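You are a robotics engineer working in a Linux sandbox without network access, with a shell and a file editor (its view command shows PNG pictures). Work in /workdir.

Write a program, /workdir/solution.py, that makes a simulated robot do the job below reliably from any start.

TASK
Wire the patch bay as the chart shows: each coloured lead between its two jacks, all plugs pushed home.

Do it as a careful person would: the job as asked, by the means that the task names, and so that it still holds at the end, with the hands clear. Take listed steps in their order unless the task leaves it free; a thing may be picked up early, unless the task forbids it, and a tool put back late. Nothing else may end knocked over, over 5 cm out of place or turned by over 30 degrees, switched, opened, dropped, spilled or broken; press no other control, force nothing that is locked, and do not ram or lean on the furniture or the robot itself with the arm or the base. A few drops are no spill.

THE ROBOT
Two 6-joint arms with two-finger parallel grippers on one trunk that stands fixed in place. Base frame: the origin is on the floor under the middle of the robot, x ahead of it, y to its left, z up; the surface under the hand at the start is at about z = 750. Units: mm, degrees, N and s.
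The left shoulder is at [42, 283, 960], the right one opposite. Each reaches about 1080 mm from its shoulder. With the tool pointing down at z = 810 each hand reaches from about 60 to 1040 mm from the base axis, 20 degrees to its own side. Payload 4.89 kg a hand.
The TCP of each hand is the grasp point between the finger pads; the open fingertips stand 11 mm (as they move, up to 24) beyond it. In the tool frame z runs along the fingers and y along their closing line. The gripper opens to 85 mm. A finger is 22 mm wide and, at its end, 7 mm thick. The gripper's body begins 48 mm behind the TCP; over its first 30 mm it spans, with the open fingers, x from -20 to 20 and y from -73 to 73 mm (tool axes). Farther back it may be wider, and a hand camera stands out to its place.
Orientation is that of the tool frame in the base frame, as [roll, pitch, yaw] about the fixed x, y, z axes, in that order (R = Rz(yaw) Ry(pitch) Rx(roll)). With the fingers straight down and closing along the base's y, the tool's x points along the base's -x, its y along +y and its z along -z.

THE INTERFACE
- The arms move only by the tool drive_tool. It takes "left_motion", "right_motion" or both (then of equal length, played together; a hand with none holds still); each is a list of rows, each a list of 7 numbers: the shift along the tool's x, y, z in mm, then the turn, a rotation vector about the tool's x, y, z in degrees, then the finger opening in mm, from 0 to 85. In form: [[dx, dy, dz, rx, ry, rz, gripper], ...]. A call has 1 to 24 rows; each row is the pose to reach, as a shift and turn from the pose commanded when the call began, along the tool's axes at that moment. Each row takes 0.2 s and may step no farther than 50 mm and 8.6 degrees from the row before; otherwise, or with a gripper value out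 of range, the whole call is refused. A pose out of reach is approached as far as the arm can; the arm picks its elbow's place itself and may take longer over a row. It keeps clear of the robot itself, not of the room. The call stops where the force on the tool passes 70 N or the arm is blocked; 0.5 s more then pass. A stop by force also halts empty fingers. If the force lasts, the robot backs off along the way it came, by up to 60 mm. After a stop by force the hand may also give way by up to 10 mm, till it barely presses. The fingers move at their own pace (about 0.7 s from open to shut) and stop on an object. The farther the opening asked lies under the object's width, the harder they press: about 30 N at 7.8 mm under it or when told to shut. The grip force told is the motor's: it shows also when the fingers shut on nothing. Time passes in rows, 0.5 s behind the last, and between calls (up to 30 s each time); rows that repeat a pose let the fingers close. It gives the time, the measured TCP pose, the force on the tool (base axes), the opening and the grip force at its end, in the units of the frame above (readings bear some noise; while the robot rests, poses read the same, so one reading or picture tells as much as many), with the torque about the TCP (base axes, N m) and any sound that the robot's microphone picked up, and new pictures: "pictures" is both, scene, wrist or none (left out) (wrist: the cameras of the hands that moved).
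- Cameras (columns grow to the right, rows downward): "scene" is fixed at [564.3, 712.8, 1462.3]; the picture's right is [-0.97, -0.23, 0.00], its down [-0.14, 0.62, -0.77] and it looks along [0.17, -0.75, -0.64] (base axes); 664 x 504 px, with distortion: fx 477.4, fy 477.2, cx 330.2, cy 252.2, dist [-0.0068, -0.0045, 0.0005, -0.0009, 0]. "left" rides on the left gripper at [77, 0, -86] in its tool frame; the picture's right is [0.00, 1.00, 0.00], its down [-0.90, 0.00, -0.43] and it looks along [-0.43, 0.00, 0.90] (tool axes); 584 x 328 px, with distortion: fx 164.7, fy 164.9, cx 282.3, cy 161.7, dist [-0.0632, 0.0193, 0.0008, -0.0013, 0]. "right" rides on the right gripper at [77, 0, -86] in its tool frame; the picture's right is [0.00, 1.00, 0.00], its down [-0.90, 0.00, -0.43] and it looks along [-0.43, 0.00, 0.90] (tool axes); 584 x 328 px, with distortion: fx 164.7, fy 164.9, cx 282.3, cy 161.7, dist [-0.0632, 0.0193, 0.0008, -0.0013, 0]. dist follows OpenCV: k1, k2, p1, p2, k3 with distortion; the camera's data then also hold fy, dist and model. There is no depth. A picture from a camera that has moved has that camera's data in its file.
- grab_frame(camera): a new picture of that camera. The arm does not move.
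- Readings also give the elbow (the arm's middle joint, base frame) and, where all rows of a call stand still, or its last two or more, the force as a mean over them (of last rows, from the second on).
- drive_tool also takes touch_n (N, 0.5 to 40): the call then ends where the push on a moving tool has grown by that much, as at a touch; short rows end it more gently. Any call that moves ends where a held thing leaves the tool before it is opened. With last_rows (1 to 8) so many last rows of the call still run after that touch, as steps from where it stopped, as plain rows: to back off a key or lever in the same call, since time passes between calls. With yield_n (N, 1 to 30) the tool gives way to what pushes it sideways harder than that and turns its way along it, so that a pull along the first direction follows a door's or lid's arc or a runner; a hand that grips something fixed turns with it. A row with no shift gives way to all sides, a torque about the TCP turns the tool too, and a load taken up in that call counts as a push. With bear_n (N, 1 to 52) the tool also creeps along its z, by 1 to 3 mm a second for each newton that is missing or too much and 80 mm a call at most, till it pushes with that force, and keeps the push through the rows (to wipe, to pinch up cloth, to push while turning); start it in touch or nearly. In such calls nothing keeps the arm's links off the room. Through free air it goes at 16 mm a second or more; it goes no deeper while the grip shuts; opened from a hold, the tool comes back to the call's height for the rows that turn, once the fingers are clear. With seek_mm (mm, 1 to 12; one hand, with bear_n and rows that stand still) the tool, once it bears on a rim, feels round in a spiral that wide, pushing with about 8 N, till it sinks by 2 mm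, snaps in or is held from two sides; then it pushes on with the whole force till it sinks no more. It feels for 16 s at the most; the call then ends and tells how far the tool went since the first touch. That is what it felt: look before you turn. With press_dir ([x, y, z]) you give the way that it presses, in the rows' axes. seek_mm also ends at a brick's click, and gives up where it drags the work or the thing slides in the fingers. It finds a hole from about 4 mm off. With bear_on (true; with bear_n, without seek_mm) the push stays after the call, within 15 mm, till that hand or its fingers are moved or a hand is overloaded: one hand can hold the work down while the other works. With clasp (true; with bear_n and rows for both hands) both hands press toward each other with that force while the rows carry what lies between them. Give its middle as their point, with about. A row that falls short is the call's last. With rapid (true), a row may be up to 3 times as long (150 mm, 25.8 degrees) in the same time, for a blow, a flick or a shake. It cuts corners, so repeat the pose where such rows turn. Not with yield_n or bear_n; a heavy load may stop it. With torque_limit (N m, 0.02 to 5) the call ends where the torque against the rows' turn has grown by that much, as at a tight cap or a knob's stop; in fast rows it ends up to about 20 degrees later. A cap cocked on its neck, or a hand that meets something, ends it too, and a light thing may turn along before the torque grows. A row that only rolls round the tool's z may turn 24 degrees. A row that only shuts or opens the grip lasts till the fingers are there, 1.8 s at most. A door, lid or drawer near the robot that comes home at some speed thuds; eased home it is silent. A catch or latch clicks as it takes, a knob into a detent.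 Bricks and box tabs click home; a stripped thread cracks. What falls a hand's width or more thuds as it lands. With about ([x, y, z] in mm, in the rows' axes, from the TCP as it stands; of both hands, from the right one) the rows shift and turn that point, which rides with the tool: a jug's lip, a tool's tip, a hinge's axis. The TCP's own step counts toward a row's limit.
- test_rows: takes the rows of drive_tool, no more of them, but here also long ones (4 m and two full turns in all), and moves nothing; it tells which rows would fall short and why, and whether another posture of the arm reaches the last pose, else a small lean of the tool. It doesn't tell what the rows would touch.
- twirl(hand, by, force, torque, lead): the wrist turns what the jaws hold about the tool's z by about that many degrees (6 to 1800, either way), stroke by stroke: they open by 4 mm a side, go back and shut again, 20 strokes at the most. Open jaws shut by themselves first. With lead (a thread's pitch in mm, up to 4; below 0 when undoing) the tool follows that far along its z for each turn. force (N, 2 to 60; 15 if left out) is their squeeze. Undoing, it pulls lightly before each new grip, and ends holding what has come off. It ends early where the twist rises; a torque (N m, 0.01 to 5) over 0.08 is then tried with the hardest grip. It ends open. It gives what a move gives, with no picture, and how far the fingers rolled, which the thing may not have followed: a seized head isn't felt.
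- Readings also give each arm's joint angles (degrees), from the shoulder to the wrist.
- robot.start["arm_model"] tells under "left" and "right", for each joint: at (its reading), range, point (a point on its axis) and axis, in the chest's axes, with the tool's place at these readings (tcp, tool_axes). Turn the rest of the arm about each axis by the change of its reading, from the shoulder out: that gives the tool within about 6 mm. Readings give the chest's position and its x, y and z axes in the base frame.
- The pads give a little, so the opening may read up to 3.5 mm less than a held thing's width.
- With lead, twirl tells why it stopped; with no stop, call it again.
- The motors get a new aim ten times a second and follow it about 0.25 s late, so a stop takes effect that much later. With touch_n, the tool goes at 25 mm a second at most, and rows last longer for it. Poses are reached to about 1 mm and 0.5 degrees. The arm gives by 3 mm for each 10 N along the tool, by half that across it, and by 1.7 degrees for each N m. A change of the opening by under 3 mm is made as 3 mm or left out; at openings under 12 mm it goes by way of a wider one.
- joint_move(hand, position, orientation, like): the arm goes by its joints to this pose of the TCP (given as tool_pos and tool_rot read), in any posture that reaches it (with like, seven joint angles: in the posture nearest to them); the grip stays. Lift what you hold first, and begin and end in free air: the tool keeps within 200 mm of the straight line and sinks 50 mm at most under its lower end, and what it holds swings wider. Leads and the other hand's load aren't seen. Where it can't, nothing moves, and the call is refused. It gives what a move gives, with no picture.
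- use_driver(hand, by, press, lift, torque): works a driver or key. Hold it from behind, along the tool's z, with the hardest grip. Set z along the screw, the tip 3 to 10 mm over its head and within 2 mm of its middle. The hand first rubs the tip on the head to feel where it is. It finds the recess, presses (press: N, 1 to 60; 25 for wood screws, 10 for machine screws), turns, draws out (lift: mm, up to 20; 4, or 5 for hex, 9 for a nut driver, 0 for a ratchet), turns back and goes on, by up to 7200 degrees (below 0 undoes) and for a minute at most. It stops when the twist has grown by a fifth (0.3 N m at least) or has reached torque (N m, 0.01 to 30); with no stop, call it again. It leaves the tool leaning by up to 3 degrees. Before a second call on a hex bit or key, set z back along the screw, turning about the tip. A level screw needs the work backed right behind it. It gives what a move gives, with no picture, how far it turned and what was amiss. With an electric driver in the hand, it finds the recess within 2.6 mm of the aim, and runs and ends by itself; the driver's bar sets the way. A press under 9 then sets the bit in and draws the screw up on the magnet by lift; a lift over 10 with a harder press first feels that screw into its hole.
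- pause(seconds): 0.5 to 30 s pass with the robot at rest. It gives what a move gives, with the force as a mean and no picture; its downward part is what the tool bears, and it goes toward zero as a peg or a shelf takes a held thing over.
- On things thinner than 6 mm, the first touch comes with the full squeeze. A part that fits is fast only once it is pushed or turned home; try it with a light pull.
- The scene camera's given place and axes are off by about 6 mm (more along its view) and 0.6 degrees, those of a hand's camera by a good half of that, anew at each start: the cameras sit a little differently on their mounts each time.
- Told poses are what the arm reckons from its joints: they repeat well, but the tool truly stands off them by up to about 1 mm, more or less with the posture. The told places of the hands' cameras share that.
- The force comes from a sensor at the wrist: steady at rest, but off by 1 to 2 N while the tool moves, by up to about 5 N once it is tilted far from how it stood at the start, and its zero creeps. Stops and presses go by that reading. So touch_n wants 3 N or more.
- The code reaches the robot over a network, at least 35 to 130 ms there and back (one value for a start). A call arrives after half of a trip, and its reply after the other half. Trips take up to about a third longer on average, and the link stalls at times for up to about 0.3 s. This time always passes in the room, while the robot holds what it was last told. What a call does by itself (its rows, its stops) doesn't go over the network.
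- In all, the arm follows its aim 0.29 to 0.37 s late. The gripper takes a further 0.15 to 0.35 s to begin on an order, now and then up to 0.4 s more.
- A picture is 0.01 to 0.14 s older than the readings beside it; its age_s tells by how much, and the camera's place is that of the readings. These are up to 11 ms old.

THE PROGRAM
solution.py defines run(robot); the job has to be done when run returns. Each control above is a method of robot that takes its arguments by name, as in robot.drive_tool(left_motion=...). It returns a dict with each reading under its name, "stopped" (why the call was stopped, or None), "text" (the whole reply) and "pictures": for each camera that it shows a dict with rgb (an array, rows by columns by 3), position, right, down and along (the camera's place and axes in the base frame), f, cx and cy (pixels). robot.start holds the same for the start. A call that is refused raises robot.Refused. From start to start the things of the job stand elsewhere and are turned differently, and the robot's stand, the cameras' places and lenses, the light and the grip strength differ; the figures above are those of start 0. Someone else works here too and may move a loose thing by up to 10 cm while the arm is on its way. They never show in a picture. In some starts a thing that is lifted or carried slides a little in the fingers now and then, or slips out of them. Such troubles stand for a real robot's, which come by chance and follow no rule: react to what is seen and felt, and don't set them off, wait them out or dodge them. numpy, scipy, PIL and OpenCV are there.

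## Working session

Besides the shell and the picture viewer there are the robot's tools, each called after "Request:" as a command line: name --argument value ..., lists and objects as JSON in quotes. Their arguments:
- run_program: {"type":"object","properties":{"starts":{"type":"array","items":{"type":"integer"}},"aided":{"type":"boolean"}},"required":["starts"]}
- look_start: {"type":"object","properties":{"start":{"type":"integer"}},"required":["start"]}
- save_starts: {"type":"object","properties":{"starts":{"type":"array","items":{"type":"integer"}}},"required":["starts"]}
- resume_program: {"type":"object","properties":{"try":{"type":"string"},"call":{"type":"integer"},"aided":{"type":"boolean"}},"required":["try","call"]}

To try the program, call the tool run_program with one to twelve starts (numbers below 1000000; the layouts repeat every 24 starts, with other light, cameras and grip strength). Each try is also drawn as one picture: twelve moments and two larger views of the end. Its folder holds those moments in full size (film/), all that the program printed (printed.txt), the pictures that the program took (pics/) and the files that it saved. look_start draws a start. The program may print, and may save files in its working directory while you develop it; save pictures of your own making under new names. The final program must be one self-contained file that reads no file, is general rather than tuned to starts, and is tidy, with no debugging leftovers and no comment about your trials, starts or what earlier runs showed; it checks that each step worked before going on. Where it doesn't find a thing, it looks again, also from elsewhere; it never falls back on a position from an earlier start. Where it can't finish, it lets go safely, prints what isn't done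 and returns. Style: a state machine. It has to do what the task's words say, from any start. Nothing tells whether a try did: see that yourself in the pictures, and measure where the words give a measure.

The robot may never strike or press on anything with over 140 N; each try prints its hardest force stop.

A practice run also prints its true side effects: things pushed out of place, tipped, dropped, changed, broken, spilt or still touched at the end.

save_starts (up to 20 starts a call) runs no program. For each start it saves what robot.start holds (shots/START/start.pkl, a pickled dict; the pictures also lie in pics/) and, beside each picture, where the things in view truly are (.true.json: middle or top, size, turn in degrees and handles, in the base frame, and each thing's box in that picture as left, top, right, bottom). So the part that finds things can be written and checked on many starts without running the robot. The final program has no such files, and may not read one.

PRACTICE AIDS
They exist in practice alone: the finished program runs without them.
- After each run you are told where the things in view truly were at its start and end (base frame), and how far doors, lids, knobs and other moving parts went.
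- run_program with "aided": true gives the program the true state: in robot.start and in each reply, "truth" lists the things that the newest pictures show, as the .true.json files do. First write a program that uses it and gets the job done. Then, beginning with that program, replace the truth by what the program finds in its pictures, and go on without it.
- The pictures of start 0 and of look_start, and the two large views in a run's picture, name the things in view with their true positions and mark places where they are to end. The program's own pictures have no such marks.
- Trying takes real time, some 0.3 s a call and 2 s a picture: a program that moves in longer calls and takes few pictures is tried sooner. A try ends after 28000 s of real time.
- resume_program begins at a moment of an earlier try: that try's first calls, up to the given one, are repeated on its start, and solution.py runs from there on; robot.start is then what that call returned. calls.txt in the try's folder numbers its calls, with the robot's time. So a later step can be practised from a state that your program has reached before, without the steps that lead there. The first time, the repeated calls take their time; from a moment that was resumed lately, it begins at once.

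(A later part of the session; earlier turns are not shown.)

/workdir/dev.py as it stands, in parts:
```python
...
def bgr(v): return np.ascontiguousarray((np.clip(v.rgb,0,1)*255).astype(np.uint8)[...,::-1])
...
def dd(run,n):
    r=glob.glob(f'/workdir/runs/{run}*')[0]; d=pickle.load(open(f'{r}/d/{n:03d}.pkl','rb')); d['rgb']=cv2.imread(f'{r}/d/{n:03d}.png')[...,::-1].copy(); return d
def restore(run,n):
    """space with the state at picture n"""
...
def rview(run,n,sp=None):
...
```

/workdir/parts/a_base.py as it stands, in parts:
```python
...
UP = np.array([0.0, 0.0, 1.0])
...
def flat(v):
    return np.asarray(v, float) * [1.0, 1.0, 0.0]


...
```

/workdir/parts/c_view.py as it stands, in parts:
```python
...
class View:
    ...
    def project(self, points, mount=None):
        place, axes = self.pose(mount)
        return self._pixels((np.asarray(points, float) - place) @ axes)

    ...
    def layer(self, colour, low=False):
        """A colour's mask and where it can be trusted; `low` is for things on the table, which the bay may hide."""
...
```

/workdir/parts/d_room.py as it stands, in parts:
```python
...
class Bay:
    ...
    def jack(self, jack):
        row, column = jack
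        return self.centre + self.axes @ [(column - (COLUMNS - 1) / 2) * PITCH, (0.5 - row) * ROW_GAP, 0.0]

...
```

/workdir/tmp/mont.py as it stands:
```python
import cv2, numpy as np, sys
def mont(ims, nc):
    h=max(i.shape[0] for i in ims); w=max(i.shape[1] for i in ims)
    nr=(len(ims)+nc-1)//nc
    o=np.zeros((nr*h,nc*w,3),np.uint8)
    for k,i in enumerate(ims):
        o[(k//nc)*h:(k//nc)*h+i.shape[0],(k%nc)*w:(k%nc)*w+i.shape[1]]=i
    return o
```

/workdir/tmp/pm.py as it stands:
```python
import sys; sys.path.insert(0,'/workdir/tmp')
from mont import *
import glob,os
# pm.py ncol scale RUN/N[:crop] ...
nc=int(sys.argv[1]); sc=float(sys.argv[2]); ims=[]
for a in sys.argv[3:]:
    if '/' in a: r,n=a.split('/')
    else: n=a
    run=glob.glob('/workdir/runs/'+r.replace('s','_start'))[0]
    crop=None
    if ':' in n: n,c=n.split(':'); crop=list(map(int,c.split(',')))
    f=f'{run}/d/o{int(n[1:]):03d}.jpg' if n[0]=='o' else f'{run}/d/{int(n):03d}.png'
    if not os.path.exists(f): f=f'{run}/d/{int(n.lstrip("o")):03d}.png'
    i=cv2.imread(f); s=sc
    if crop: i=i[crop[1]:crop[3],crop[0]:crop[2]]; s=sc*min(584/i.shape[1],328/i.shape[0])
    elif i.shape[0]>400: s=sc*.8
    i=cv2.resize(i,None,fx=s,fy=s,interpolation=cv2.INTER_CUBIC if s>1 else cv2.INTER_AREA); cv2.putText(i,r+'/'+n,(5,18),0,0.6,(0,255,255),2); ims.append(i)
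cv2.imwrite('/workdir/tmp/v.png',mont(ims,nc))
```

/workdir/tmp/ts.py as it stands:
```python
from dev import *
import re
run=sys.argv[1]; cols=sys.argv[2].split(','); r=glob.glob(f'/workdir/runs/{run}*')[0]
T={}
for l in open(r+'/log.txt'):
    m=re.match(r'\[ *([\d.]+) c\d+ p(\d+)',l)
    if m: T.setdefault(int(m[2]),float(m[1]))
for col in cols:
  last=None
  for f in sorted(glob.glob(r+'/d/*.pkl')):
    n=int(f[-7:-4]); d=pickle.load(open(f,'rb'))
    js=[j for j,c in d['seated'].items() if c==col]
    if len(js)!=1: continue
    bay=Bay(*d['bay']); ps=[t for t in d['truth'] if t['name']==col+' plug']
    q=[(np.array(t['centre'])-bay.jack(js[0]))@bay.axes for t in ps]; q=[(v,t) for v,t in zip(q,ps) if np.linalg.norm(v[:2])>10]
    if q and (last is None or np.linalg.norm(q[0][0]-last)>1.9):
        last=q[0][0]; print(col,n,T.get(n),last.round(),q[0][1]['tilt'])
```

```bash
cd /workdir; sed -i "s#/d/\*.pkl#/d/[0-9]*.pkl#; s/>1.9/>7/" tmp/ts.py; for s in 11 5 14 10 9 6; do echo == $s; ./py tmp/ts.py 015_start$s red,blue,yellow,green,white 2>&1 | awk '{c=$1; $1=""; if(c!=l){printf "\n%s:",c; l=c}; printf "%s |",$0}' | sed 's/  */ /g; s/\. / /g; s/\.\]/]/g'; echo; grep -E "STATE (bring_first|take_second)" runs/015_start$s/log.txt | awk -F'[][ ]+' '{printf "%s %s %s; ", $4, substr($6,1,4), $7}'; echo; done
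```

```text
== 11

red: 22 165.8 [-20 -37 34] 24 | 173 1547.3 [ 196 -387 2] 2 |
blue: 39 325.1 [-42 -41 30] 36 | 173 1547.3 [ 161 -348 2] 2 |
yellow: 56 473.0 [-38 -33 33] 28 | 163 1458.4 [ -6 -103 10] 43 | 170 1512.6 [ 141 -125 -15] 20 | 172 1541.6 [ 147 -157 16] 26 | 173 1547.3 [ 366 -549 -794] 82 |
green: 73 630.6 [-20 -38 33] 26 | 170 1512.6 [ 80 -65 46] 1 |
white: 90 793.6 [-25 -36 34] 25 | 161 1430.4 [ 0 -64 45] 1 |
p18 brin red; p35 brin blue; p52 brin yellow; p69 brin green; p86 brin white; p103 brin purple; p131 brin orange; p143 take orange; p151 take purple; p159 take white; p168 take green; 
== 5

red: 22 161.1 [-26 -28 33] 26 |
blue: 39 310.1 [-44 -42 29] 40 | 95 814.0 [ 7 -124 -27] 50 | 112 925.6 [ 14 -119 -28] 52 | 177 1598.3 [ 9 -124 -28] 52 |
yellow: 61 501.0 [ -3 -61 30] 8 |
green: 78 655.6 [-12 -44 34] 24 |
white: 95 814.0 [-24 -38 34] 25 | 172 1512.3 [ -1 -60 43] 21 | 174 1584.3 [ -1 -77 23] 55 | 185 1674.3 [-37 -25 31] 35 | 202 1798.9 [-27 -33 30] 36 |
p18 brin red; p35 brin blue; p57 brin yellow; p74 brin green; p91 brin white; p115 brin purple; p132 brin orange; p141 brin orange; p152 take orange; p162 take purple; p170 take white; p181 brin white; p198 brin white; 
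== 14

red: 24 159.4 [-11 -39 34] 23 |
blue: 41 314.7 [-16 -42 34] 25 |
yellow: 59 468.4 [ 61 -68 8] 82 | 67 548.6 [ 56 -56 8] 82 | 75 628.7 [ 49 -61 8] 80 | 185 None [ 53 -79 8] 82 | 187 1796.9 [ 47 -86 8] 82 |
green: 93 800.2 [-12 -43 34] 24 |
white: 110 957.8 [-21 -36 34] 25 | 185 None [ 1 -66 42] 8 | 187 1796.9 [ 6 -98 10] 41 |
p20 brin red; p37 brin blue; p55 brin yellow; p63 brin yellow; p71 brin yellow; p89 brin green; p106 brin white; p125 brin purple; p143 brin orange; p154 take orange; p161 take orange; p169 take purple; p183 take white; 
== 10

red: 22 142.8 [-17 -42 37] 4 | 55 449.0 [-24 -40 36] 11 | 230 1940.5 [ 40 -63 46] 2 | 232 1976.8 [ 39 -64 19] 0 | 237 2009.3 [ 40 -63 47] 1 |
blue: 39 291.1 [ -12 -124 -24] 43 | 47 367.8 [ 51 -52 8] 82 | 55 449.0 [-26 -58 19] 58 | 222 1860.8 [-41 -64 46] 2 |
yellow: 79 634.3 [-41 -30 33] 28 | 214 1766.0 [ 40 -61 46] 4 |
green: 97 791.3 [-33 -28 34] 26 | 206 None [ 80 -64 44] 2 |
white: 115 953.3 [-32 -28 34] 25 | 198 1615.0 [ 0 -63 46] 1 |
p18 brin red; p35 brin blue; p43 brin blue; p51 brin blue; p75 brin yellow; p93 brin green; p111 brin white; p134 brin purple; p166 brin orange; p179 take orange; p188 take purple; p196 take white; p204 take green; p212 take yellow; p220 take blue; p228 take red; p235 take red; 
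== 9

red: 22 156.4 [-14 -39 34] 22 | 176 1647.6 [-13 -59 29] 27 | 178 1801.6 [ -10 -101 9] 29 | 185 1864.5 [ -24 -116 -16] 24 | 192 1915.5 [ 41 -63 45] 1 |
blue: 39 304.9 [-17 -40 34] 25 | 176 1647.6 [-39 -65 47] 1 | 178 1801.6 [-42 -74 33] 30 | 183 1835.8 [-40 -65 46] 1 |
yellow: 56 464.8 [-22 -49 32] 32 | 168 1562.9 [ 41 -64 46] 3 |
green: 73 620.0 [-21 -37 34] 26 | 160 1485.7 [ 80 -64 48] 2 |
white: 90 775.8 [-37 -20 34] 25 | 151 None [ -1 -63 44] 3 |
p18 brin red; p35 brin blue; p52 brin yellow; p69 brin green; p86 brin white; p103 brin purple; p121 brin orange; p133 take orange; p141 take purple; p149 take white; p158 take green; p166 take yellow; p174 take blue; p181 take blue; p190 take red; 
== 6

red: 24 165.7 [-16 -37 34] 24 | 170 1490.3 [ 21 -73 23] 54 | 184 1596.1 [ 19 -87 21] 57 | 186 1621.5 [ -27 -120 -19] 30 | 194 1695.4 [ 39 -63 46] 2 |
blue: 41 303.7 [-23 -45 36] 13 | 184 1596.1 [-39 -64 46] 1 |
yellow: 58 452.0 [-25 -39 33] 28 | 176 None [ 40 -64 48] 2 |
green: 75 612.0 [-23 -38 34] 23 | 168 None [ 81 -65 47] 2 |
white: 92 773.1 [-37 -23 34] 23 | 160 None [ -1 -62 47] 2 |
p20 brin red; p37 brin blue; p54 brin yellow; p71 brin green; p88 brin white; p105 brin purple; p123 brin orange; p135 take orange; p143 take purple; p150 take purple; p158 take white; p166 take green; p174 take yellow; p182 take blue; p192 take red; 
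```

```bash
cd /workdir; sl(){ awk -F'[][ ]+' -v a=$2 -v b=$3 '$2>=a && $2<=b' runs/015_start$1/log.txt | grep -v -E "route|look_at|fixtures|  bay " | sed 's/  */ /g; s/^\[[ 0-9.]* c[0-9]* p[0-9]*\] seat/ s/' | cut -c1-150 | awk '/^ s /{printf "%s;", $0; next} {print "\n" $0}' | sed 's/ s \[/[/g; s/\[ /[/g; s/ \]/]/g' | grep -v '^$' | cut -c1-900; }; sl 5 1490 1578;  echo; sl 10 1925 1966; echo; sl 14 1310 1369
```

```text
[1492.8 c791 p169] second [[-24.0, -38.0, 28.0, 0.56, [0.03, 0.14]], [-33.0, -29.0, 21.0, 0.56, [0.29, -0.05]]]
[1492.8 c791 p169] TRUE along 0.5 off [2.5 -3.2 1.9] ang 20.6
[1497.2 c793 p170] second [[-22.0, -39.0, 29.0, 0.46, [0.03, 0.17]]]
[1497.2 c793 p170] TRUE along -0.2 off [2.3 -5.3 2.4] ang 19.5
[1497.2 c793 p170] STATE take_second white
[1497.2 c793 p170] second plan 1.4 right 35.0 0.2 28.0 leans [-46, -61, -61, -76] [[-20, -48], [-20, -48], [0, -64], [0, -64]]
[1502.7 c795 p171] last look [-0.3 0.3 0.5] 7.6 0.69 0.82 | TRUE along -0.9 off [2.2 -5.2 2.4] ang 16.8
[1508.0 c797 p171] width 13.6 26.8 [0.3 -0.1 -0.3] [0.5 0.2 1.8]
[1512.3 c799 p171] STATE seat_plug white
[1513.3 c802 p173] in hand TRUE along -0.8 off [-1.8 -5.8 1.9] ang 20.5
[-0. -0.6 3.7] F [-0.5 -0.1 0.1] ;[-0.3 0.1 -0.5] F [-0.2 -0.2 3.1] ;[-0.3 0.2 -0.6] F [-0.7 -0.4 3.2] ;[-0.8 0.2 -0.8] F [-0.9 0.1 4.7] ;
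[1520.2 c808 p173] peck 0 0 0.8
[0.2 0.6 1.1] F [0.1 0.2 -0.3] ;[3.2 -0.1 4.2] F [-0.6 0.2 0.] ;[2.7 -0.3 -1.2] F [0.3 -0.1 2.7] ;[2.5 -0.3 -1.3] F [-0.2 0.2 4.3] ;[2.4 -0.3 -1.4] F [-1. 1.5 6.2] ;
[1528.0 c815 p173] peck 1 0 1.4
[3.2 -0.3 1.8] F [0.8 0.4 0.] ;[-3.1 0.2 4.3] F [1.1 -0.3 -0.6] ;[-3.7 0.2 -2.] F [-1.3 0.8 3.6] ;[-3.7 0.2 -2.2] F [-1.5 0.3 4.8] ;
[1534.9 c821 p173] peck 1 180 2.2
[-3.2 0.3 2.2] F [-0.5 0.2 0.4] ;[1.6 3.4 4.2] F [-0.5 0.3 0.5] ;[0.9 3.1 -2.8] F [-0.8 0.1 2.1] ;[0.6 3. -3.] F [-1.3 0.2 4.2] ;[-0.1 3. -3.4] F [-2.1 0.2 5.5] ;[-0.1 3. -3.4] F [-2. 0.2 5.5] ;
[1545.1 c830 p173] peck 1 60 3.4
[0.7 2.9 1.5] F [0.1 -0.2 -0.2] ;[-1.8 -3.1 4.5] F [-0.2 0.4 -0.2] ;[-1.3 -3.1 -4.] F [-0.5 0.1 3.1] ;[-1.7 -3.2 -4.1] F [-0.8 0.1 4.4] ;[-1.9 -3.2 -4.3] F [-0.8 0. 4.4] ;[-2.6 -3. -4.8] F [-1.8 -0.3 5.6] ;
[1556.0 c840 p173] peck 1 240 4.8
[-3.6 -2.9 -5.6] F [-3.2 -1.1 8.6] ;[-3.7 -2.9 -5.7] F [-4.4 0.2 9.9] ;[-5.2 -3. -7.] F [-4.3 -0.2 9.8] ;[-5. -3. -9.6] F [-3.8 -1.2 8.3] ;[-5.1 -3.4 -11.8] F [-2.7 -0.1 6.3] ;[-6. -3.4 -12.9] F [-2.6 -0.6 6.3] ;[-6.3 -3.2 -14.4] F [-3.7 -1.1 8.4] ;[-7.2 -3.6 -15.5] F [-3.6 0.5 7.8] ;[-7.5 -3.6 -15.9] F [-3. -1. 9.1] ;[-8. -3.6 -17.2] F [-2.1 -0.4 9.9] ;[-8. -3.7 -17.2] F [-3.5 0.6 11.2] ;[-8.8 -3.6 -18.4] F [-2.6 -1.1 10.7] ;[-8.1 -4.2 -22.9] F [-1.6 0. 4.3] ;[-8.7 -4.1 -25.6] F [-1.3 -0.6 3.8] ;[-9. -4.2 -28.6] F [-1.2 -0.3 3.4] ;[-9. -4.2 -28.9] F [1.4 -0.4 7.8] ;[-9.2 -4.1 -28.9] F [-0.4 -1.4 12.9] ;[-9.2 -4.1 -28.9] F [2.6 -0.7 18.3] ;[-9.5 -4. -28.8] F [-0.7 -0.3 22.9] ;[-9.3 -4.1 -28.9] F [-0.3 1.5 14.9] ;
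[1577.1 c860 p173] SETBACK the plug did not snap home
[1577.1 c860 p173] STATE recover white

[1927.6 c1007 p229] width 13.9 38.0 [0.1 0.4 0.2] [0.4 -0.6 4.3]
[1940.5 c1010 p229] STATE seat_plug red
[1941.7 c1013 p231] in hand TRUE along 1.3 off [-1.1 -0.2 0.] ang 1.9
[-0.5 0. 3.9] F [-0. -0.1 -0.8] ;[0.3 0.2 -2.9] F [0.8 0.4 3.7] ;[1.1 -0.3 -4.9] F [2.2 0.4 1.9] ;[1. -0.2 -7.2] F [0.9 -0.1 0.4] ;[0.9 0. -7.9] F [0.5 0.1 0.5] ;
[1952.1 c1022 p231] peck 0 0 7.9
[1.5 0. -10.8] F [0.6 -0.1 1.7] ;[1.2 0. -11.6] F [0.3 -0.4 4.5] ;[1.4 0. -13.] F [0.6 -0.4 7.8] ;[1.3 0. -13.5] F [0.6 -0.9 9.6] ;[1.1 -0.2 -16.5] F [0.4 -0.4 5.6] ;[1.1 0. -18.5] F [0.6 -0.4 5.] ;[1.1 0. -18.5] F [1.1 -1. 8.6] ;[0.9 0.1 -18.5] F [-1.3 -0.5 11.8] ;[0.8 0.1 -18.5] F [0.8 0.9 16.8] ;[0.6 0. -19.3] F [1.9 -2.1 20.5] ;[0.4 0.1 -19.5] F [-0.4 -0.5 23.] ;[0.4 0. -19.5] F [-1.9 1.8 13.3] ;
[1965.6 c1034 p231] SETBACK the plug did not snap home
[1965.6 c1034 p231] STATE recover red

[1314.6 c634 p155] last look [-0. 0. -0.3] 0.4 0.41 0.47 | -
[1321.8 c638 p155] width 12.9 28.1 [0.5 0.6 0.] [-1.9 -0.2 -0.8]
[1325.3 c640 p155] STATE seat_plug orange
[1326.4 c643 p157] in hand -
[0.4 -0.4 3.8] F [-0.3 -0.4 -0.1] ;[-1.6 0.8 0.2] F [0. -0.7 3.5] ;[-1.6 0.8 0.2] F [0.1 -0.4 3.7] ;[-1.6 0.8 0.2] F [-0.7 0.3 4.9] ;
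[1333.6 c649 p157] peck 0 0 -0.2
[-0.9 0.5 1.3] F [0.9 -0.3 -0.1] ;[3.8 -0. 3.7] F [0.3 0.4 0.] ;[3.2 0.5 -0.3] F [-0.7 -0.8 2.9] ;[2.9 0.5 -0.4] F [-1.2 -0.9 4.4] ;[2.9 0.5 -0.4] F [-1.4 -0.9 4.3] ;[2.6 -0. -0.8] F [-2.3 0.4 5.8] ;
[1345.0 c659 p157] peck 1 0 0.8
[2.7 -0.1 1.9] F [0.3 -0.2 -0.1] ;[-3.3 0. 2.9] F [0.6 -0.4 0.1] ;[-3.7 0.8 -3.2] F [-0.5 -0.5 0.3] ;[-3.6 1. -4.9] F [-0. -0.4 0.5] ;[-3.6 0.8 -6.4] F [0. 0.1 0.8] ;[-3.7 0.8 -8.] F [-0.2 -0.1 0.2] ;
[1356.6 c669 p157] peck 1 180 8.0
[-3.4 0.5 -11.2] F [-0.8 -0.4 0.3] ;[-3.8 0.6 -14.1] F [-0.7 -0.4 0.3] ;[-3.8 0.3 -16.8] F [-0.3 -0.3 -0.1] ;[-3.5 0.1 -20.] F [-0.4 0.1 0.2] ;[-3.8 0.2 -22.9] F [-0.9 -0.2 0.2] ;[-3.8 0.3 -26.3] F [-0.3 -0.4 0.7] ;[-3.8 0. -29.2] F [-0.4 0.3 -0.4] ;[-3.8 0.2 -32.] F [-1. -0.3 0.4] ;[-3.8 0.2 -35.2] F [-0.5 -0.2 0.4] ;[-3.8 0.2 -35.1] F [-0.5 -0.1 0.2] ;
[1368.1 c679 p157] SETBACK the plug did not snap home
[1368.1 c679 p157] STATE recover orange
```

```bash
cd /workdir; tmp/lg 015_start0 840 930 200 | grep -E "second|TRUE|STATE"; python3 tmp/pm.py 3 0.7 015s0/98 015s0/99 015s0/100 015s0/101 015s0/102 015s0/110 015s5/o168 015s5/o169 015s5/171 015s14/o153 015s14/o154 015s14/155
```

```text
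[ 840.3 c404 p98] STATE find_second white
[ 854.3 c410 p100] second []
[ 859.7 c412 p101] second []
[ 871.1 c415 p102] second [[-31.0, -31.0, 28.0, 0.5, [0.38, -0.21]]]
[ 871.1 c415 p102] TRUE along 0.1 off [ 3.8 -2.3 1.6] ang 26.3
[ 876.3 c417 p103] second [[-32.0, -31.0, 27.0, 0.41, [0.43, -0.19]]]
[ 876.3 c417 p103] TRUE along 0.4 off [ 3.6 -0.7 0.9] ang 25.4
[ 882.4 c419 p104] STATE find_second white
[ 892.1 c423 p106] second [[-122.0, 43.0, -36.0, 0.57, [0.73, -0.44]]]
[ 892.1 c423 p106] TRUE along 43.4 off [ 89.7 86.6 -22.7] ang 109.3
[ 901.6 c426 p107] second []
[ 908.1 c428 p108] second []
[ 915.5 c430 p109] second []
[ 923.0 c432 p110] STATE unplug white
[ 928.2 c434 p111] last look [0. 0. 0.] 0.0 0.07 0.66 | TRUE along 0.0 off [1.1 1.3 0. ] ang 0.0
```

View /workdir/tmp/v.png

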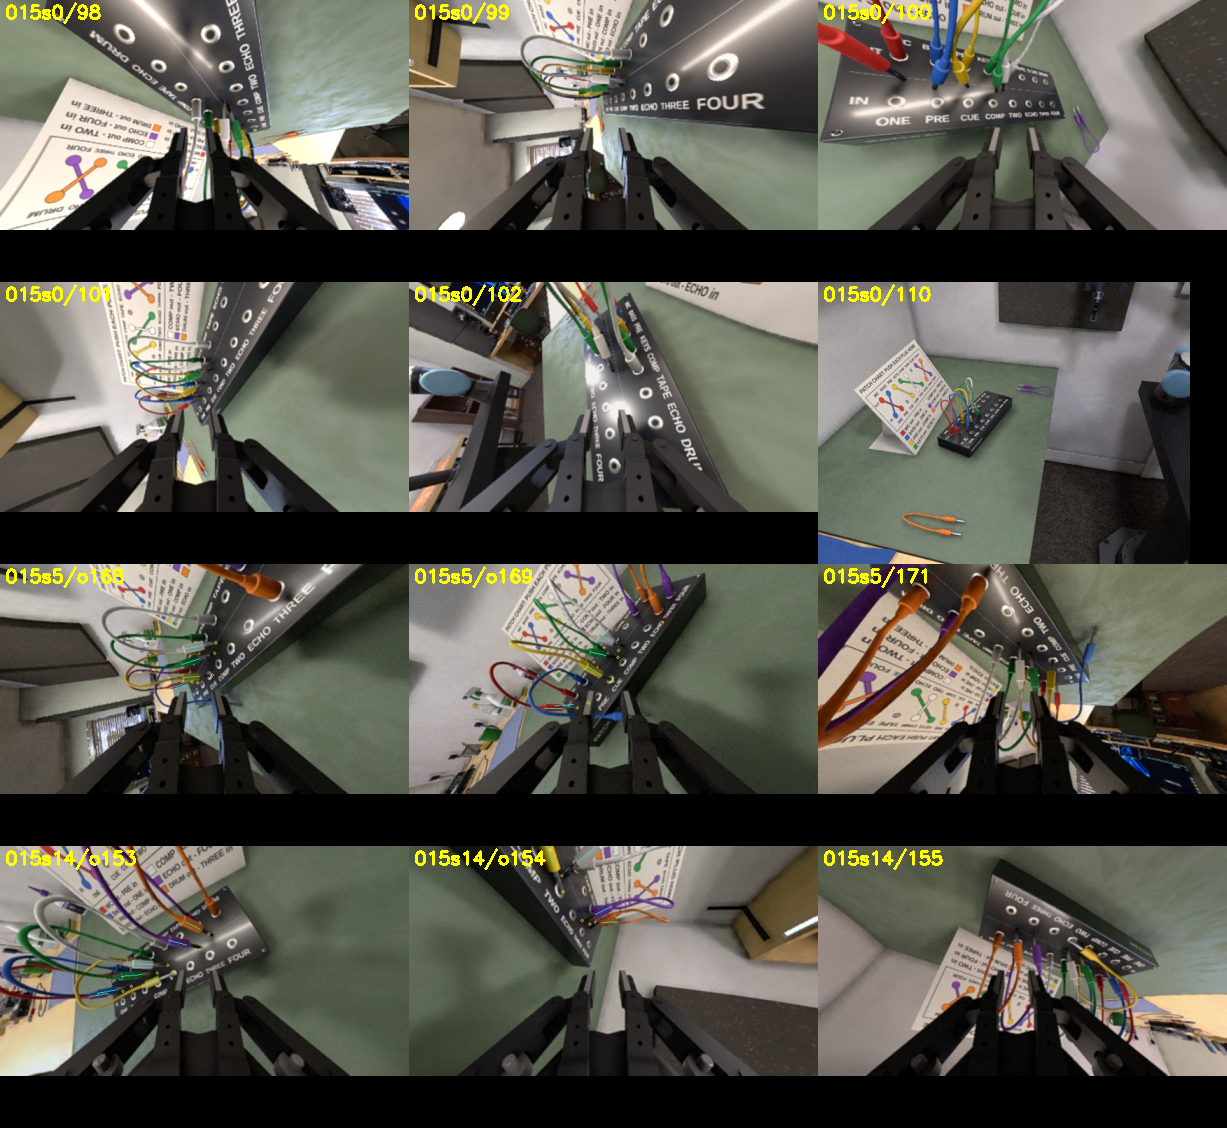

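```bash
cd /workdir; cat > tmp/a4.py <<'E'
from dev import *
ims=[]
for run,n in [('015_start0',k) for k in (101,102,111)]+[('015_start5',k) for k in (169,171)]+[('015_start11',k) for k in (157,159)]+[('015_start9',k) for k in (147,149)]+[('015_start6',k) for k in (156,158)]+[('015_start10',k) for k in (194,)]:
    sp=restore(run,n); v=rview(run,n,sp); a=sp.bay.jack((0,4))
    T=[np.array(t['centre']) for t in v.truth if t['name']=='white plug']
    c=max(T,key=lambda c:np.linalg.norm(flat(c-a))) if T else a
    u=v.project(c+UP*9).astype(int); S=50
    def crop(x): return cv2.resize(np.pad(x,((S,S),(S,S),(0,0)))[u[1]:u[1]+2*S,u[0]:u[0]+2*S],None,fx=2,fy=2,interpolation=cv2.INTER_CUBIC)
    L=v.layer('white'); m=(np.dstack([L[...,0],L[...,0],np.maximum(L[...,0],.4*(1-L[...,1]))])*255).astype(np.uint8)
    im=crop(np.clip(bgr(v)*1.3,0,255).astype(np.uint8)); cv2.putText(im,f'{run[9:]}/{n}',(2,14),0,.5,(0,255,255),1)
    ims+=[im,crop(m)]
cv2.imwrite('tmp/v.png',mont(ims,6))
E
./py tmp/a4.py
```

```text
(no output)
```

View /workdir/tmp/v.png

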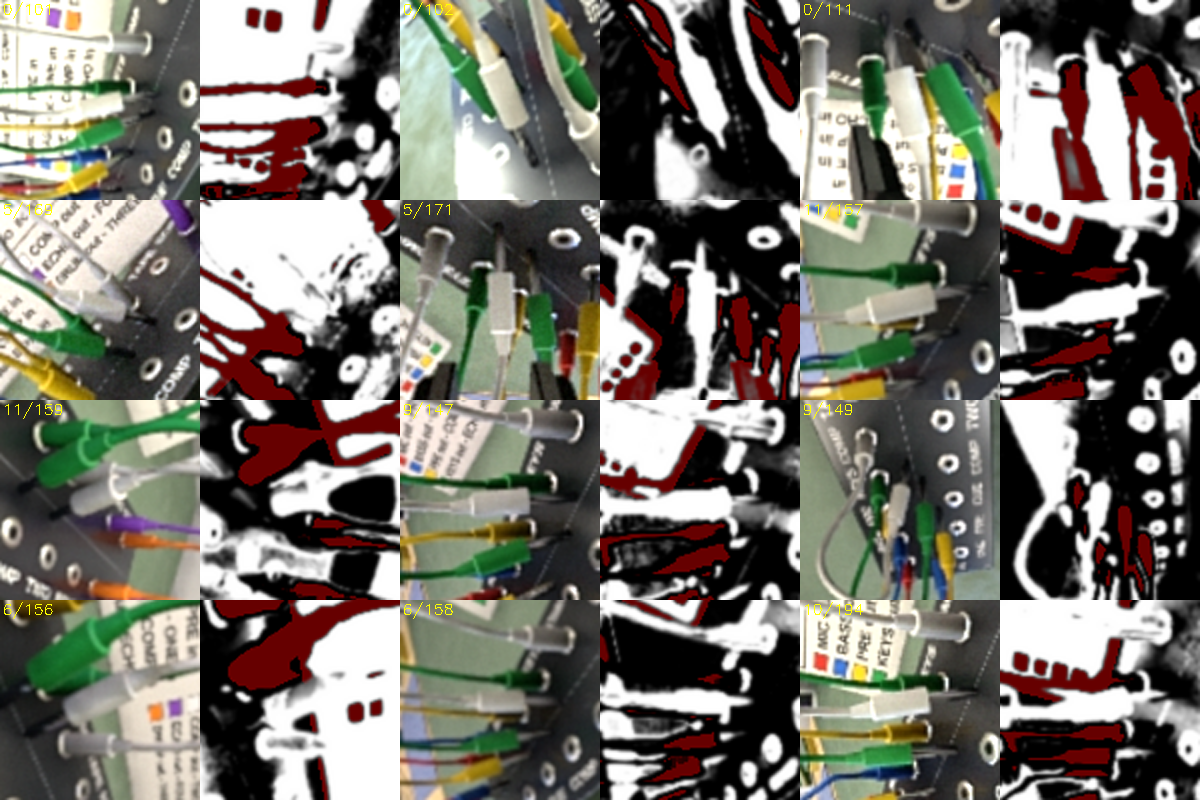

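```bash
cd /workdir; for s in 0 5 9 14 4 6 10 11; do echo == $s; grep -E "grasp .* cord|hanging|direct" runs/015_start$s/log.txt | awk '/grasp/{g=1} g{print} /hanging/{g=0}' | sed 's/  */ /g' | cut -c1-120 | sed 's/TRUE.*//; s/least [0-9.]* //; s/(np.*//'; done
```

```text
== 0
[ 222.9 c105 p32] grasp yellow right cord 211 58 True 4.7 [ 689. -533. 772.] to [ 914. -436. 757.] 75
[ 266.4 c124 p37] direct 1000.0 2 plugs None
[ 266.4 c124 p37] grasp blue right cord 218 58 True 3.8 [ 795. -552. 756.] to [ 663. -321. 757.] 90
[ 310.6 c142 p42] direct 3.8 2 plugs ('right', 45.0, 1.5, -90, (2.277888651468249, 240.0))
[ 339.5 c154 p44] hanging [-32. 56. -74.] [0.2] 1.02 
== 5
[ 201.4 c97 p29] grasp blue right cord 210 42 False 10.7 [ 801. -576. 764.] to [ 688. -221. 757.] 75
[ 243.1 c116 p34] direct 1.7 2 plugs ('right', 35.0, 1.1, -90, (0.6243823445110724, 255.0))
[ 275.7 c128 p36] hanging [-47. 30. -86.] [0.] 0.98 
[ 342.6 c171 p46] grasp yellow right cord 214 58 True 6.4 [ 654. -402. 762.] to [ 713. -264. 757.] 90
[ 390.1 c192 p51] direct 37.6 1 plugs ('right', 45.0, 2.0, 71, (35.57738879885359, 165.0))
[ 434.1 c211 p56] direct 1.1 2 plugs ('right', 35.0, 0.5, -90, (0.6229992558879869, 255.0))
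[ 467.9 c224 p58] hanging [ -28. 48. -116.] [-0.2] 0.92 
[ 895.5 c434 p109] grasp purple right cord 221 58 True 3.1 [ 831. -393. 776.] to [ 763. -261. 757.] 105
[ 934.2 c452 p114] direct 6.5 2 plugs ('right', 45.0, 2.0, -90, (4.496129842422665, 225.0))
[ 969.8 c465 p116] hanging [-32. 41. -68.] [0.2] 1.01 -
== 9
[ 194.1 c96 p29] grasp blue right cord 232 58 True 3.5 [ 696. -493. 776.] to [ 717. -280. 757.] 90
[ 234.7 c114 p34] direct 2.1 2 plugs ('right', 35.0, 0.5, -90, (1.5888866970156152, 255.0))
[ 270.8 c125 p36] hanging [-45. 16. -62.] [0.2] 0.99 
[ 350.2 c169 p46] grasp yellow right cord 211 58 True 2.9 [ 780. -463. 769.] to [ 717. -280. 757.] 90
[ 393.9 c190 p51] direct 3.4 2 plugs ('right', 45.0, 1.8, -90, (1.538795213231621, 255.0))
[ 426.1 c203 p53] hanging [-48. 21. -68.] [0.] 1.05 
== 14
[ 193.8 c95 p31] grasp blue right cord 218 58 True 3.2 [ 830. -551. 774.] to [ 716. -281. 757.] 105
[ 244.9 c116 p36] direct 2.1 2 plugs ('right', 35.0, 0.5, -90, (1.6464456851244238, 255.0))
[ 278.5 c127 p38] hanging [-49. 18. -68.] [0.2] 0.97 
[ 357.2 c171 p49] grasp yellow right cord 210 58 True 2.0 [ 651. -499. 762.] to [ 666. -244. 757.] 90
[ 404.9 c192 p54] direct 2.1 2 plugs ('right', 35.0, 0.5, -90, (1.6372425401580617, 255.0))
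[ 433.6 c204 p56] hanging [ -48. 40. -104.] [-0.2] 0.98 
== 4
[ 188.5 c102 p26] grasp blue right cord 218 42 False 3.5 [ 653. -530. 770.] to [ 663. -264. 757.] 75
[ 233.6 c122 p31] direct 3.9 1 plugs ('right', 35.0, 0.5, -90, (3.4478524605270344, 270.0))
[ 270.2 c133 p33] hanging [-45. 20. -74.] [0.] 1.01 
[ 381.5 c191 p52] grasp yellow left cord 217 70 False 2.3 [559. 374. 757.] to [ 661. -107. 757.] 90
[ 445.1 c214 p63] direct 1000.0 0 plugs None
[ 445.1 c214 p63] grasp yellow left cord 270 42 False 9.3 [1125. 501. 752.] to [ 711. -104. 757.] 105
== 6
[ 203.8 c99 p31] grasp blue right cord 215 58 True 3.0 [ 793. -405. 756.] to [ 684. -225. 757.] 90
[ 243.3 c117 p36] direct 3.0 2 plugs ('right', 45.0, 2.1, -90, (0.9305585494560988, 255.0))
[ 269.4 c127 p38] hanging [-43. 27. -62.] [0.2] 0.96 
[ 336.7 c167 p48] grasp yellow right cord 219 55 False 3.0 [ 742. -437. 774.] to [658. -65. 757.] 90
[ 380.3 c187 p53] direct 1.8 2 plugs ('right', 35.0, 0.8, -90, (0.9561673582234369, 255.0))
[ 416.8 c198 p55] hanging [-45. 16. -62.] [0.2] 1.0 
== 10
[ 181.0 c95 p29] grasp blue right cord 218 42 False 4.7 [ 657. -624. 763.] to [ 666. -283. 757.] 75
[ 229.3 c116 p34] direct 1.8 2 plugs ('right', 35.0, 0.5, -90, (1.2610560241838629, 255.0))
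[ 257.2 c127 p36] hanging [-46. 33. -92.] [-0.2] 0.93 
[ 522.3 c275 p69] grasp yellow right cord 209 58 True 2.6 [ 750. -495. 770.] to [ 691. -286. 757.] 90
[ 566.7 c296 p74] direct 1.1 2 plugs ('right', 35.0, 0.5, -88, (0.5900100808095243, 240.0))
[ 597.5 c307 p76] hanging [-44. 20. -62.] [0.] 1.01 
[1170.0 c589 p145] grasp orange right cord 221 58 True 2.6 [ 562. -483. 757.] to [ 666. -323. 757.] 75
[1194.7 c600 p150] direct 1000.0 0 plugs None
[1194.7 c600 p150] grasp orange right cord 235 70 False 3.5 [ 559. -396. 757.] to [ 666. -326. 757.] 90
[1216.3 c610 p155] direct 1000.0 0 plugs None
[1216.3 c610 p155] grasp orange left cord 217 70 False 2.3 [561. 429. 757.] to [664. 154. 757.] 90
[1256.8 c627 p160] direct 1000.0 2 plugs None
[1298.6 c647 p165] direct 1.3 2 plugs ('right', 35.0, 0.5, -90, (0.7806549818759022, 240.0))
[1332.1 c658 p167] hanging [-42. 15. -56.] [0.2] 0.94 -
== 11
[ 206.3 c97 p29] grasp blue right cord 211 42 False 9.1 [ 628. -574. 766.] to [ 683. -260. 757.] 75
[ 255.0 c118 p34] direct 3.6 2 plugs ('right', 45.0, 3.1, -90, (0.5427688913700186, 255.0))
[ 291.1 c131 p36] hanging [-47. 30. -86.] [0.] 0.98 
[ 361.7 c171 p46] grasp yellow right cord 219 42 False 4.2 [ 829. -503. 774.] to [ 683. -260. 757.] 75
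[ 404.0 c191 p51] direct 1.1 2 plugs ('right', 35.0, 0.5, -90, (0.5646266647255044, 255.0))
[ 438.3 c203 p53] hanging [-46. 13. -62.] [0.] 0.99 
```

```bash
cd /workdir; cat > tmp/a5.py <<'E'
from dev import *
for run,n,col in (('015_start5',29,'blue'),('015_start5',46,'yellow'),('015_start14',49,'yellow'),('015_start10',29,'blue'),('015_start11',29,'blue'),('015_start9',29,'blue')):
    d=dd(run,n+1); cord=d['lying'][col][0]; T=[t for t in dd(run,n-2)['truth'] if t['name']==col+' lead'][0]
    print(run,col,{k:v for k,v in T.items() if k not in('box','name')})
    pl=np.mean([p[0] for p in d['lying'][col][1]],0); o=np.argsort(-np.linalg.norm(cord[:,:3]-pl,axis=1))
    print('   ',cord[o,2].round().astype(int).tolist())
E
./py tmp/a5.py; tmp/lg 015_start4 318 400 160;  tmp/lg 015_start10 1140 1200 160; python3 tmp/pm.py 4 0.55 015s4/o40 015s4/o41 015s4/o42 015s4/o50 015s10/o141 015s10/o142 015s10/o143 015s10/o145 015s14/o47 015s14/o48 015s14/o49 015s14/50
```

```text
015_start5 blue {'centre': [846.0, -563.0, 762.0], 'corners': [[893.0, -526.0, 757.0], [802.0, -565.0, 758.0], [811.0, -587.0, 776.0], [907.0, -564.0, 757.0]], 'top_z': 778.0}
    [764, 774, 762, 776, 760, 778, 757, 778, 756, 778, 754, 776, 754, 774, 754, 772, 754, 769, 766, 756, 764, 757, 762, 757, 758]
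015_start5 yellow {'centre': [694.0, -426.0, 762.0], 'corners': [[656.0, -400.0, 758.0], [648.0, -420.0, 774.0], [742.0, -463.0, 757.0], [752.0, -424.0, 757.0]], 'top_z': 778.0}
    [770, 768, 774, 764, 762, 778, 760, 778, 758, 778, 757, 778, 756, 776, 756, 772, 770, 756, 769, 757, 766, 757, 764, 762, 757, 760, 757, 758, 757]
015_start14 yellow {'centre': [700.0, -507.0, 762.0], 'corners': [[658.0, -492.0, 758.0], [655.0, -513.0, 774.0], [757.0, -530.0, 757.0], [756.0, -490.0, 757.0]], 'top_z': 778.0}
    [769, 762, 760, 775, 758, 776, 776, 757, 776, 756, 775, 754, 774, 754, 770, 768, 756, 756, 763, 757, 758, 757, 757, 757]
015_start10 blue {'centre': [703.0, -617.0, 762.0], 'corners': [[751.0, -582.0, 757.0], [658.0, -617.0, 758.0], [662.0, -637.0, 774.0], [763.0, -621.0, 757.0]], 'top_z': 778.0}
    [772, 763, 775, 776, 758, 778, 756, 778, 756, 776, 754, 775, 754, 772, 770, 754, 768, 756, 764, 756, 762, 757, 762, 757, 758]
015_start11 blue {'centre': [673.0, -566.0, 762.0], 'corners': [[722.0, -531.0, 757.0], [629.0, -566.0, 758.0], [632.0, -586.0, 774.0], [734.0, -570.0, 757.0]], 'top_z': 778.0}
    [766, 769, 762, 766, 758, 774, 775, 757, 778, 757, 780, 756, 752, 778, 776, 752, 774, 770, 756, 769, 756, 768, 764, 757, 763, 757, 760, 760, 758, 758, 758]
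015_start9 blue {'centre': [734.0, -500.0, 762.0], 'corners': [[703.0, -467.0, 759.0], [692.0, -485.0, 774.0], [775.0, -545.0, 757.0], [792.0, -509.0, 757.0]], 'top_z': 777.0}
    [769, 770, 762, 775, 757, 776, 776, 752, 752, 775, 752, 774, 752, 769, 752, 768, 754, 764, 754, 762, 752, 760, 752, 757, 757, 752]
[ 322.4 c166 p40] fixtures: bay [843. -53. 802.] -79.5 0.043 0.035
[ 322.4 c166 p40] STATE find_lead yellow
[ 331.4 c170 p42] SETBACK the yellow lead is not where it was
[ 337.3 c172 p43] fixtures: bay [843. -53. 802.] -79.5 0.043 0.035
[ 337.3 c172 p43] STATE find_lead yellow
[ 346.9 c176 p45] SETBACK the yellow lead is not where it was
[ 352.6 c178 p46] fixtures: bay [843. -53. 802.] -79.5 0.043 0.035
[ 352.6 c178 p46] STATE find_lead yellow
[ 361.2 c182 p48] SETBACK the yellow lead is not where it was
[ 367.1 c184 p49] fixtures: bay [843. -53. 802.] -79.5 0.043 0.035
[ 367.1 c184 p49] STATE find_lead yellow
[ 381.5 c191 p52] direct 1000.0 least 0.7 0 plugs None
[ 381.5 c191 p52] move 4.8
[ 381.5 c191 p52] STATE move_lead yellow
[ 381.5 c191 p52] grasp yellow left cord 217 70 False 2.3 [559. 374. 757.] to [ 661. -107. 757.] 90
[ 394.1 c194 p53] SETBACK the cord is not where it was
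[ 398.3 c196 p54] fixtures: bay [843. -53. 802.] -79.5 0.043 0.035
[ 398.3 c196 p54] STATE find_lead yellow
[1144.2 c578 p140] second [[-25.0, -33.0, 27.0, 0.68, [0.49, -0.14]], [-78.0, 1.0, 19.0, 0.52, [0.67, -0.25]]]
[1144.2 c578 p140] -
[1152.2 c581 p141] second [[-26.0, -33.0, 26.0, 0.68, [0.38, -0.03]], [-45.0, -20.0, 20.0, 0.41, [-0.31, 0.38]], [-102.0, 17.0, 13.0, 0.37, [0.53, -0.13]]]
[1152.2 c581 p141] -
[1157.9 c583 p142] fixtures: bay [ 850. -116. 802.] -82.7 0.057 0.057
[1157.9 c583 p142] STATE find_lead orange
[1170.0 c589 p145] direct 1000.0 least 0.8 0 plugs None
[1170.0 c589 p145] move 4.2
[1170.0 c589 p145] STATE move_lead orange
[1170.0 c589 p145] grasp orange right cord 221 58 True 2.6 [ 562. -483. 757.] to [ 666. -323. 757.] 75
[1177.3 c591 p146] SETBACK the cord is not where it was
[1180.7 c593 p147] fixtures: bay [ 850. -116. 802.] -82.7 0.057 0.057
[1180.7 c593 p147] STATE find_lead orange
[1194.7 c600 p150] direct 1000.0 least 0.8 0 plugs None
[1194.7 c600 p150] move 5.3
[1194.7 c600 p150] STATE move_lead orange
[1194.7 c600 p150] grasp orange right cord 235 70 False 3.5 [ 559. -396. 757.] to [ 666. -326. 757.] 90
```

View /workdir/tmp/v.png

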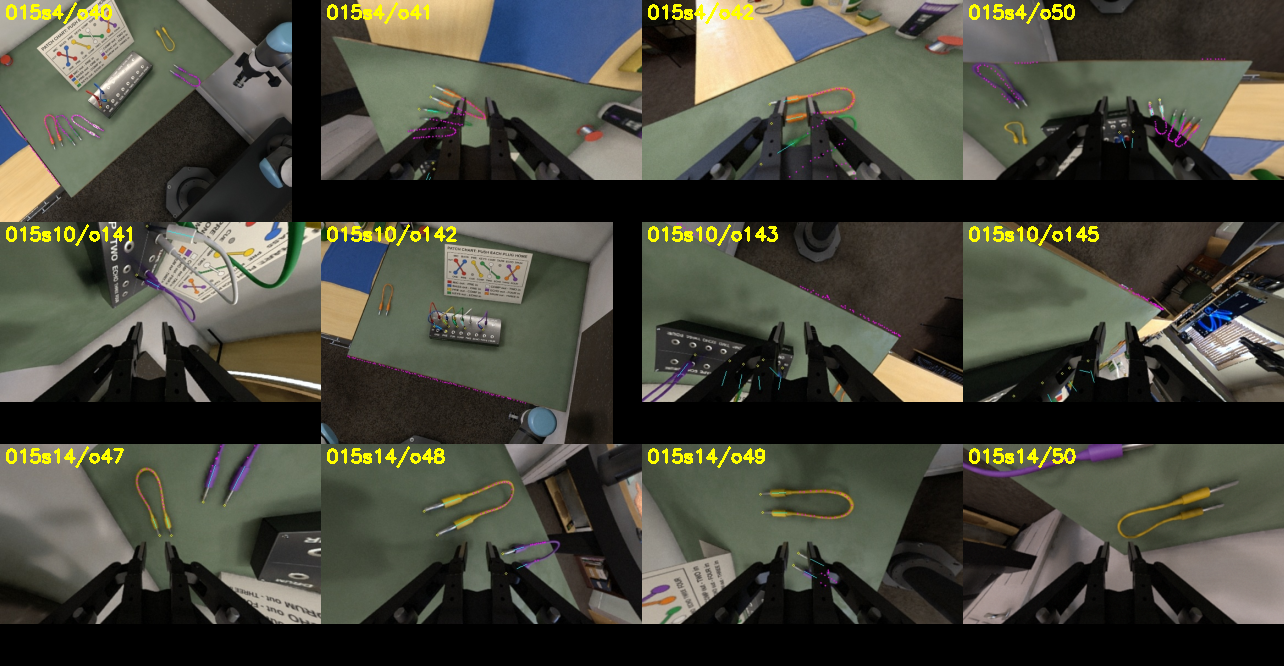

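```bash
cd /workdir; cat > tmp/sl <<'E'
#!/bin/bash
awk -F'[][ ]+' -v a=$2 -v b=$3 '$2>=a && $2<=b' /workdir/runs/$1/log.txt | grep -v -E "route|look_at|fixtures" | sed 's/  */ /g; s/^\[[ 0-9.]* c[0-9]* p[0-9]*\] seat/ s/' | cut -c1-170 | awk '/^ s /{printf "%s;", $0; next} {print "\n" $0}' | sed 's/ s \[/[/g; s/\[ /[/g; s/ \]/]/g' | grep -v '^$' | cut -c1-${4:-900}
E
chmod +x tmp/sl; tmp/sl 015_start9 1618 1700 200; echo; tmp/sl 015_start6 1205 1280 1300; python3 tmp/pm.py 3 0.7 015s9/175 015s9/176 015s9/177 015s6/144 015s6/145 015s6/146
```

```text
[1619.6 c887 p173] bay 6 [-0.2 0.2 0.] 0.06
[1619.6 c887 p173] second [[-23.0, -39.0, 24.0, 0.93, [0.45, -0.02]]]
[1619.6 c887 p173] TRUE along 2.2 off [3.3 2.3 0.6] ang 22.4
[1628.9 c890 p174] bay 9 [0.2 0. 0.] 0.07
[1628.9 c890 p174] second [[-23.0, -38.0, 24.0, 0.81, [0.45, -0.02]]]
[1628.9 c890 p174] TRUE along 2.3 off [3.6 2.6 0.7] ang 22.5
[1628.9 c890 p174] STATE take_second blue
[1628.9 c890 p174] second plan 4.8 right 35.0 0.1 28.0 leans [-50, -50, -50] [[-40, -32], [-40, -48], [-40, -64]]
[1637.5 c893 p175] last look [-0.1 0.2 0.2] 0.5 0.97 0.97 | TRUE along 2.0 off [3.6 2.7 0.6] ang 22.2
[1642.9 c895 p175] width 13.6 37.0 [-0.1 -0.1 -0.1] [0.1 -0.3 0.]
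[1647.6 c897 p175] STATE seat_plug blue
[1647.6 c898 p176] bay 3 [-0.3 0.1 0.] -0.13
[1648.7 c900 p177] in hand TRUE along 1.6 off [0.8 0.7 0.] ang 0.2
[1648.7 c900 p177] bay 3 [-0.1 0.2 0.] 0.04
[0.3 0.2 3.8] F [0.6 -1.6 2.4] ;[-0.1 1.3 4.] F [1.4 0.3 1.3] ;[-0.1 1.6 3.9] F [2.1 0.5 3.] ;[1.1 2.9 2.5] F [2.1 2.3 2.8] ;[0.6 4.6 0.5] F [1.3 4.2 2.5] ;
[1658.5 c909 p177] peck 0 0 -0.5
[0.3 3.4 1.5] F [0.4 3. -1.3] ;[3. 0.3 4.6] F [-1.8 0.1 -4.5] ;[4.8 0.7 -0.5] F [3.6 0.5 3.4] ;[5.5 0.7 -1.6] F [1.6 0.2 3.] ;[5.4 0.7 -1.6] F [2.6 0.1 5.] ;[5.3 0.7 -1.5] F [1.1 0.4 4.6] ;
[1669.3 c919 p177] peck 1 0 1.5
[4.6 0.5 1.6] F [-0.2 0.9 0.1] ;[-3.7 -0.1 5.] F [1.7 0. 4.9] ;[-3.4 0.6 4.9] F [-0.7 1. 0.9] ;[-3.6 1.5 4.8] F [-0.8 1.6 3.] ;[-3.8 1.9 4.3] F [0.1 2.1 4.7] ;[-4.1 1.9 4.3] F [0.1 2.3 5.] ;
[1679.9 c929 p177] peck 1 180 -4.3
[-4.1 1.9 4.3] F [-0. 2. 4.9] ;[1.4 3.3 3.6] F [-1.2 0.2 -4.2] ;[2.2 4.8 -0.4] F [1.7 3.4 3.2] ;[1.8 5.3 -1.6] F [0.1 2.5 2.1] ;[1.8 5.3 -1.7] F [-0.3 2.7 3.9] ;[1.8 5.3 -1.7] F [0.2 0.9 6.] ;
[1690.9 c939 p177] peck 1 60 1.7
[2.1 4.8 2.4] F [-0.6 -0.1 -0.6] ;[-1.8 -2.9 4.7] F [0.3 -1.6 0.5] ;[-1.6 -3.4 2.1] F [0.2 -1.2 2.] ;[-1.9 -3.9 1.1] F [0.3 -1.6 3.1] ;

[1209.7 c611 p140] STATE find_second purple
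[1217.4 c614 p141] bay 4 [-0.1 0. 0.] -0.02
[1221.8 c616 p142] bay 11 [0.4 -0. 0.] 0.01
[1221.8 c616 p142] second [[-39.0, -15.0, 22.0, 0.81, [0.35, -0.17]]]
[1221.8 c616 p142] -
[1226.3 c618 p143] bay 14 [0.2 0.2 0.] -0.04
[1226.3 c618 p143] second [[-38.0, -15.0, 21.0, 0.78, [0.36, -0.15]]]
[1226.3 c618 p143] -
[1226.3 c618 p143] STATE take_second purple
[1226.3 c618 p143] second plan 3.7 left 45.0 1.5 28.0 leans [-116, -116, -116, -101, -101, -101, -101, -101, -101] [[-40, -16], [-40, -32], [-40, -48], [-40, -48], [-40, 
[1233.4 c620 p144] last look [-0.1 0. 0.6] 0.9 0.36 0.44 | -
[1239.2 c623 p144] width 14.1 27.3 [0.4 -0.4 -0.] [0.5 -0.1 1.6]
[1249.9 c626 p144] STATE seat_plug purple
[1251.1 c629 p146] in hand -
[-0.5 -0.2 3.8] F [0.2 0.4 0.5] ;[0. -0.4 -4.5] F [-0.1 -0.1 3.8] ;[0. -0.4 -4.5] F [-0.2 -0.4 3.7] ;[0. -0.4 -4.6] F [-0.2 -0.3 5.4] ;
[1258.6 c635 p146] peck 0 0 4.6
[0. -0.4 -4.6] F [0. -0.7 8.3] ;[-0.1 -0.3 -4.6] F [-0.2 -1.5 11.2] ;[0. -0.3 -4.6] F [-0.7 -0.4 5.5] ;[-0.3 -0.1 -4.1] F [-1.4 0.3 7.] [-0. -3.5 0.];[-0.4 -0.2 -4.1] F [-0.4 -0.1 9.] ;[-0.3 -0.2 -4.2] F [-0.2 -0.3 10.5] ;[-0.3 -0.3 -4.1] F [-0.8 -0. 7.5] ;[0. 0. -4.8] F [1.5 -0.1 5.] [0. 7. 0.];[-0. -0. -4.9] F [1.1 0.1 8.1] ;[-0. -0. -4.9] F [1.2 -0.5 10.9] ;[0.1 -0. -4.9] F [0.1 0.8 4.6] ;[-0.4 0.1 -4.5] F [-1.9 2. 7.7] [-3.5 -3.5 0.];[-0.3 0.1 -4.6] F [-0.3 0.9 9.6] ;[-0.4 0.1 -4.5] F [-0.2 0.7 10.9] ;[-0.3 0.1 -4.6] F [1.2 -0.2 6.6] ;[-0.5 0. -4.5] F [-0.5 0.4 6.2] [7. -0. 0.];[-0.5 0.1 -4.5] F [0.2 -0.3 8.9] ;[-0.5 0.1 -4.4] F [0. -0.3 10.5] ;[-0.5 0.1 -4.5] F [-0.8 -0.2 7.5] ;
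[1279.5 c654 p146] SETBACK the plug wedges in its jack
[1279.5 c654 p146] STATE recover purple
```

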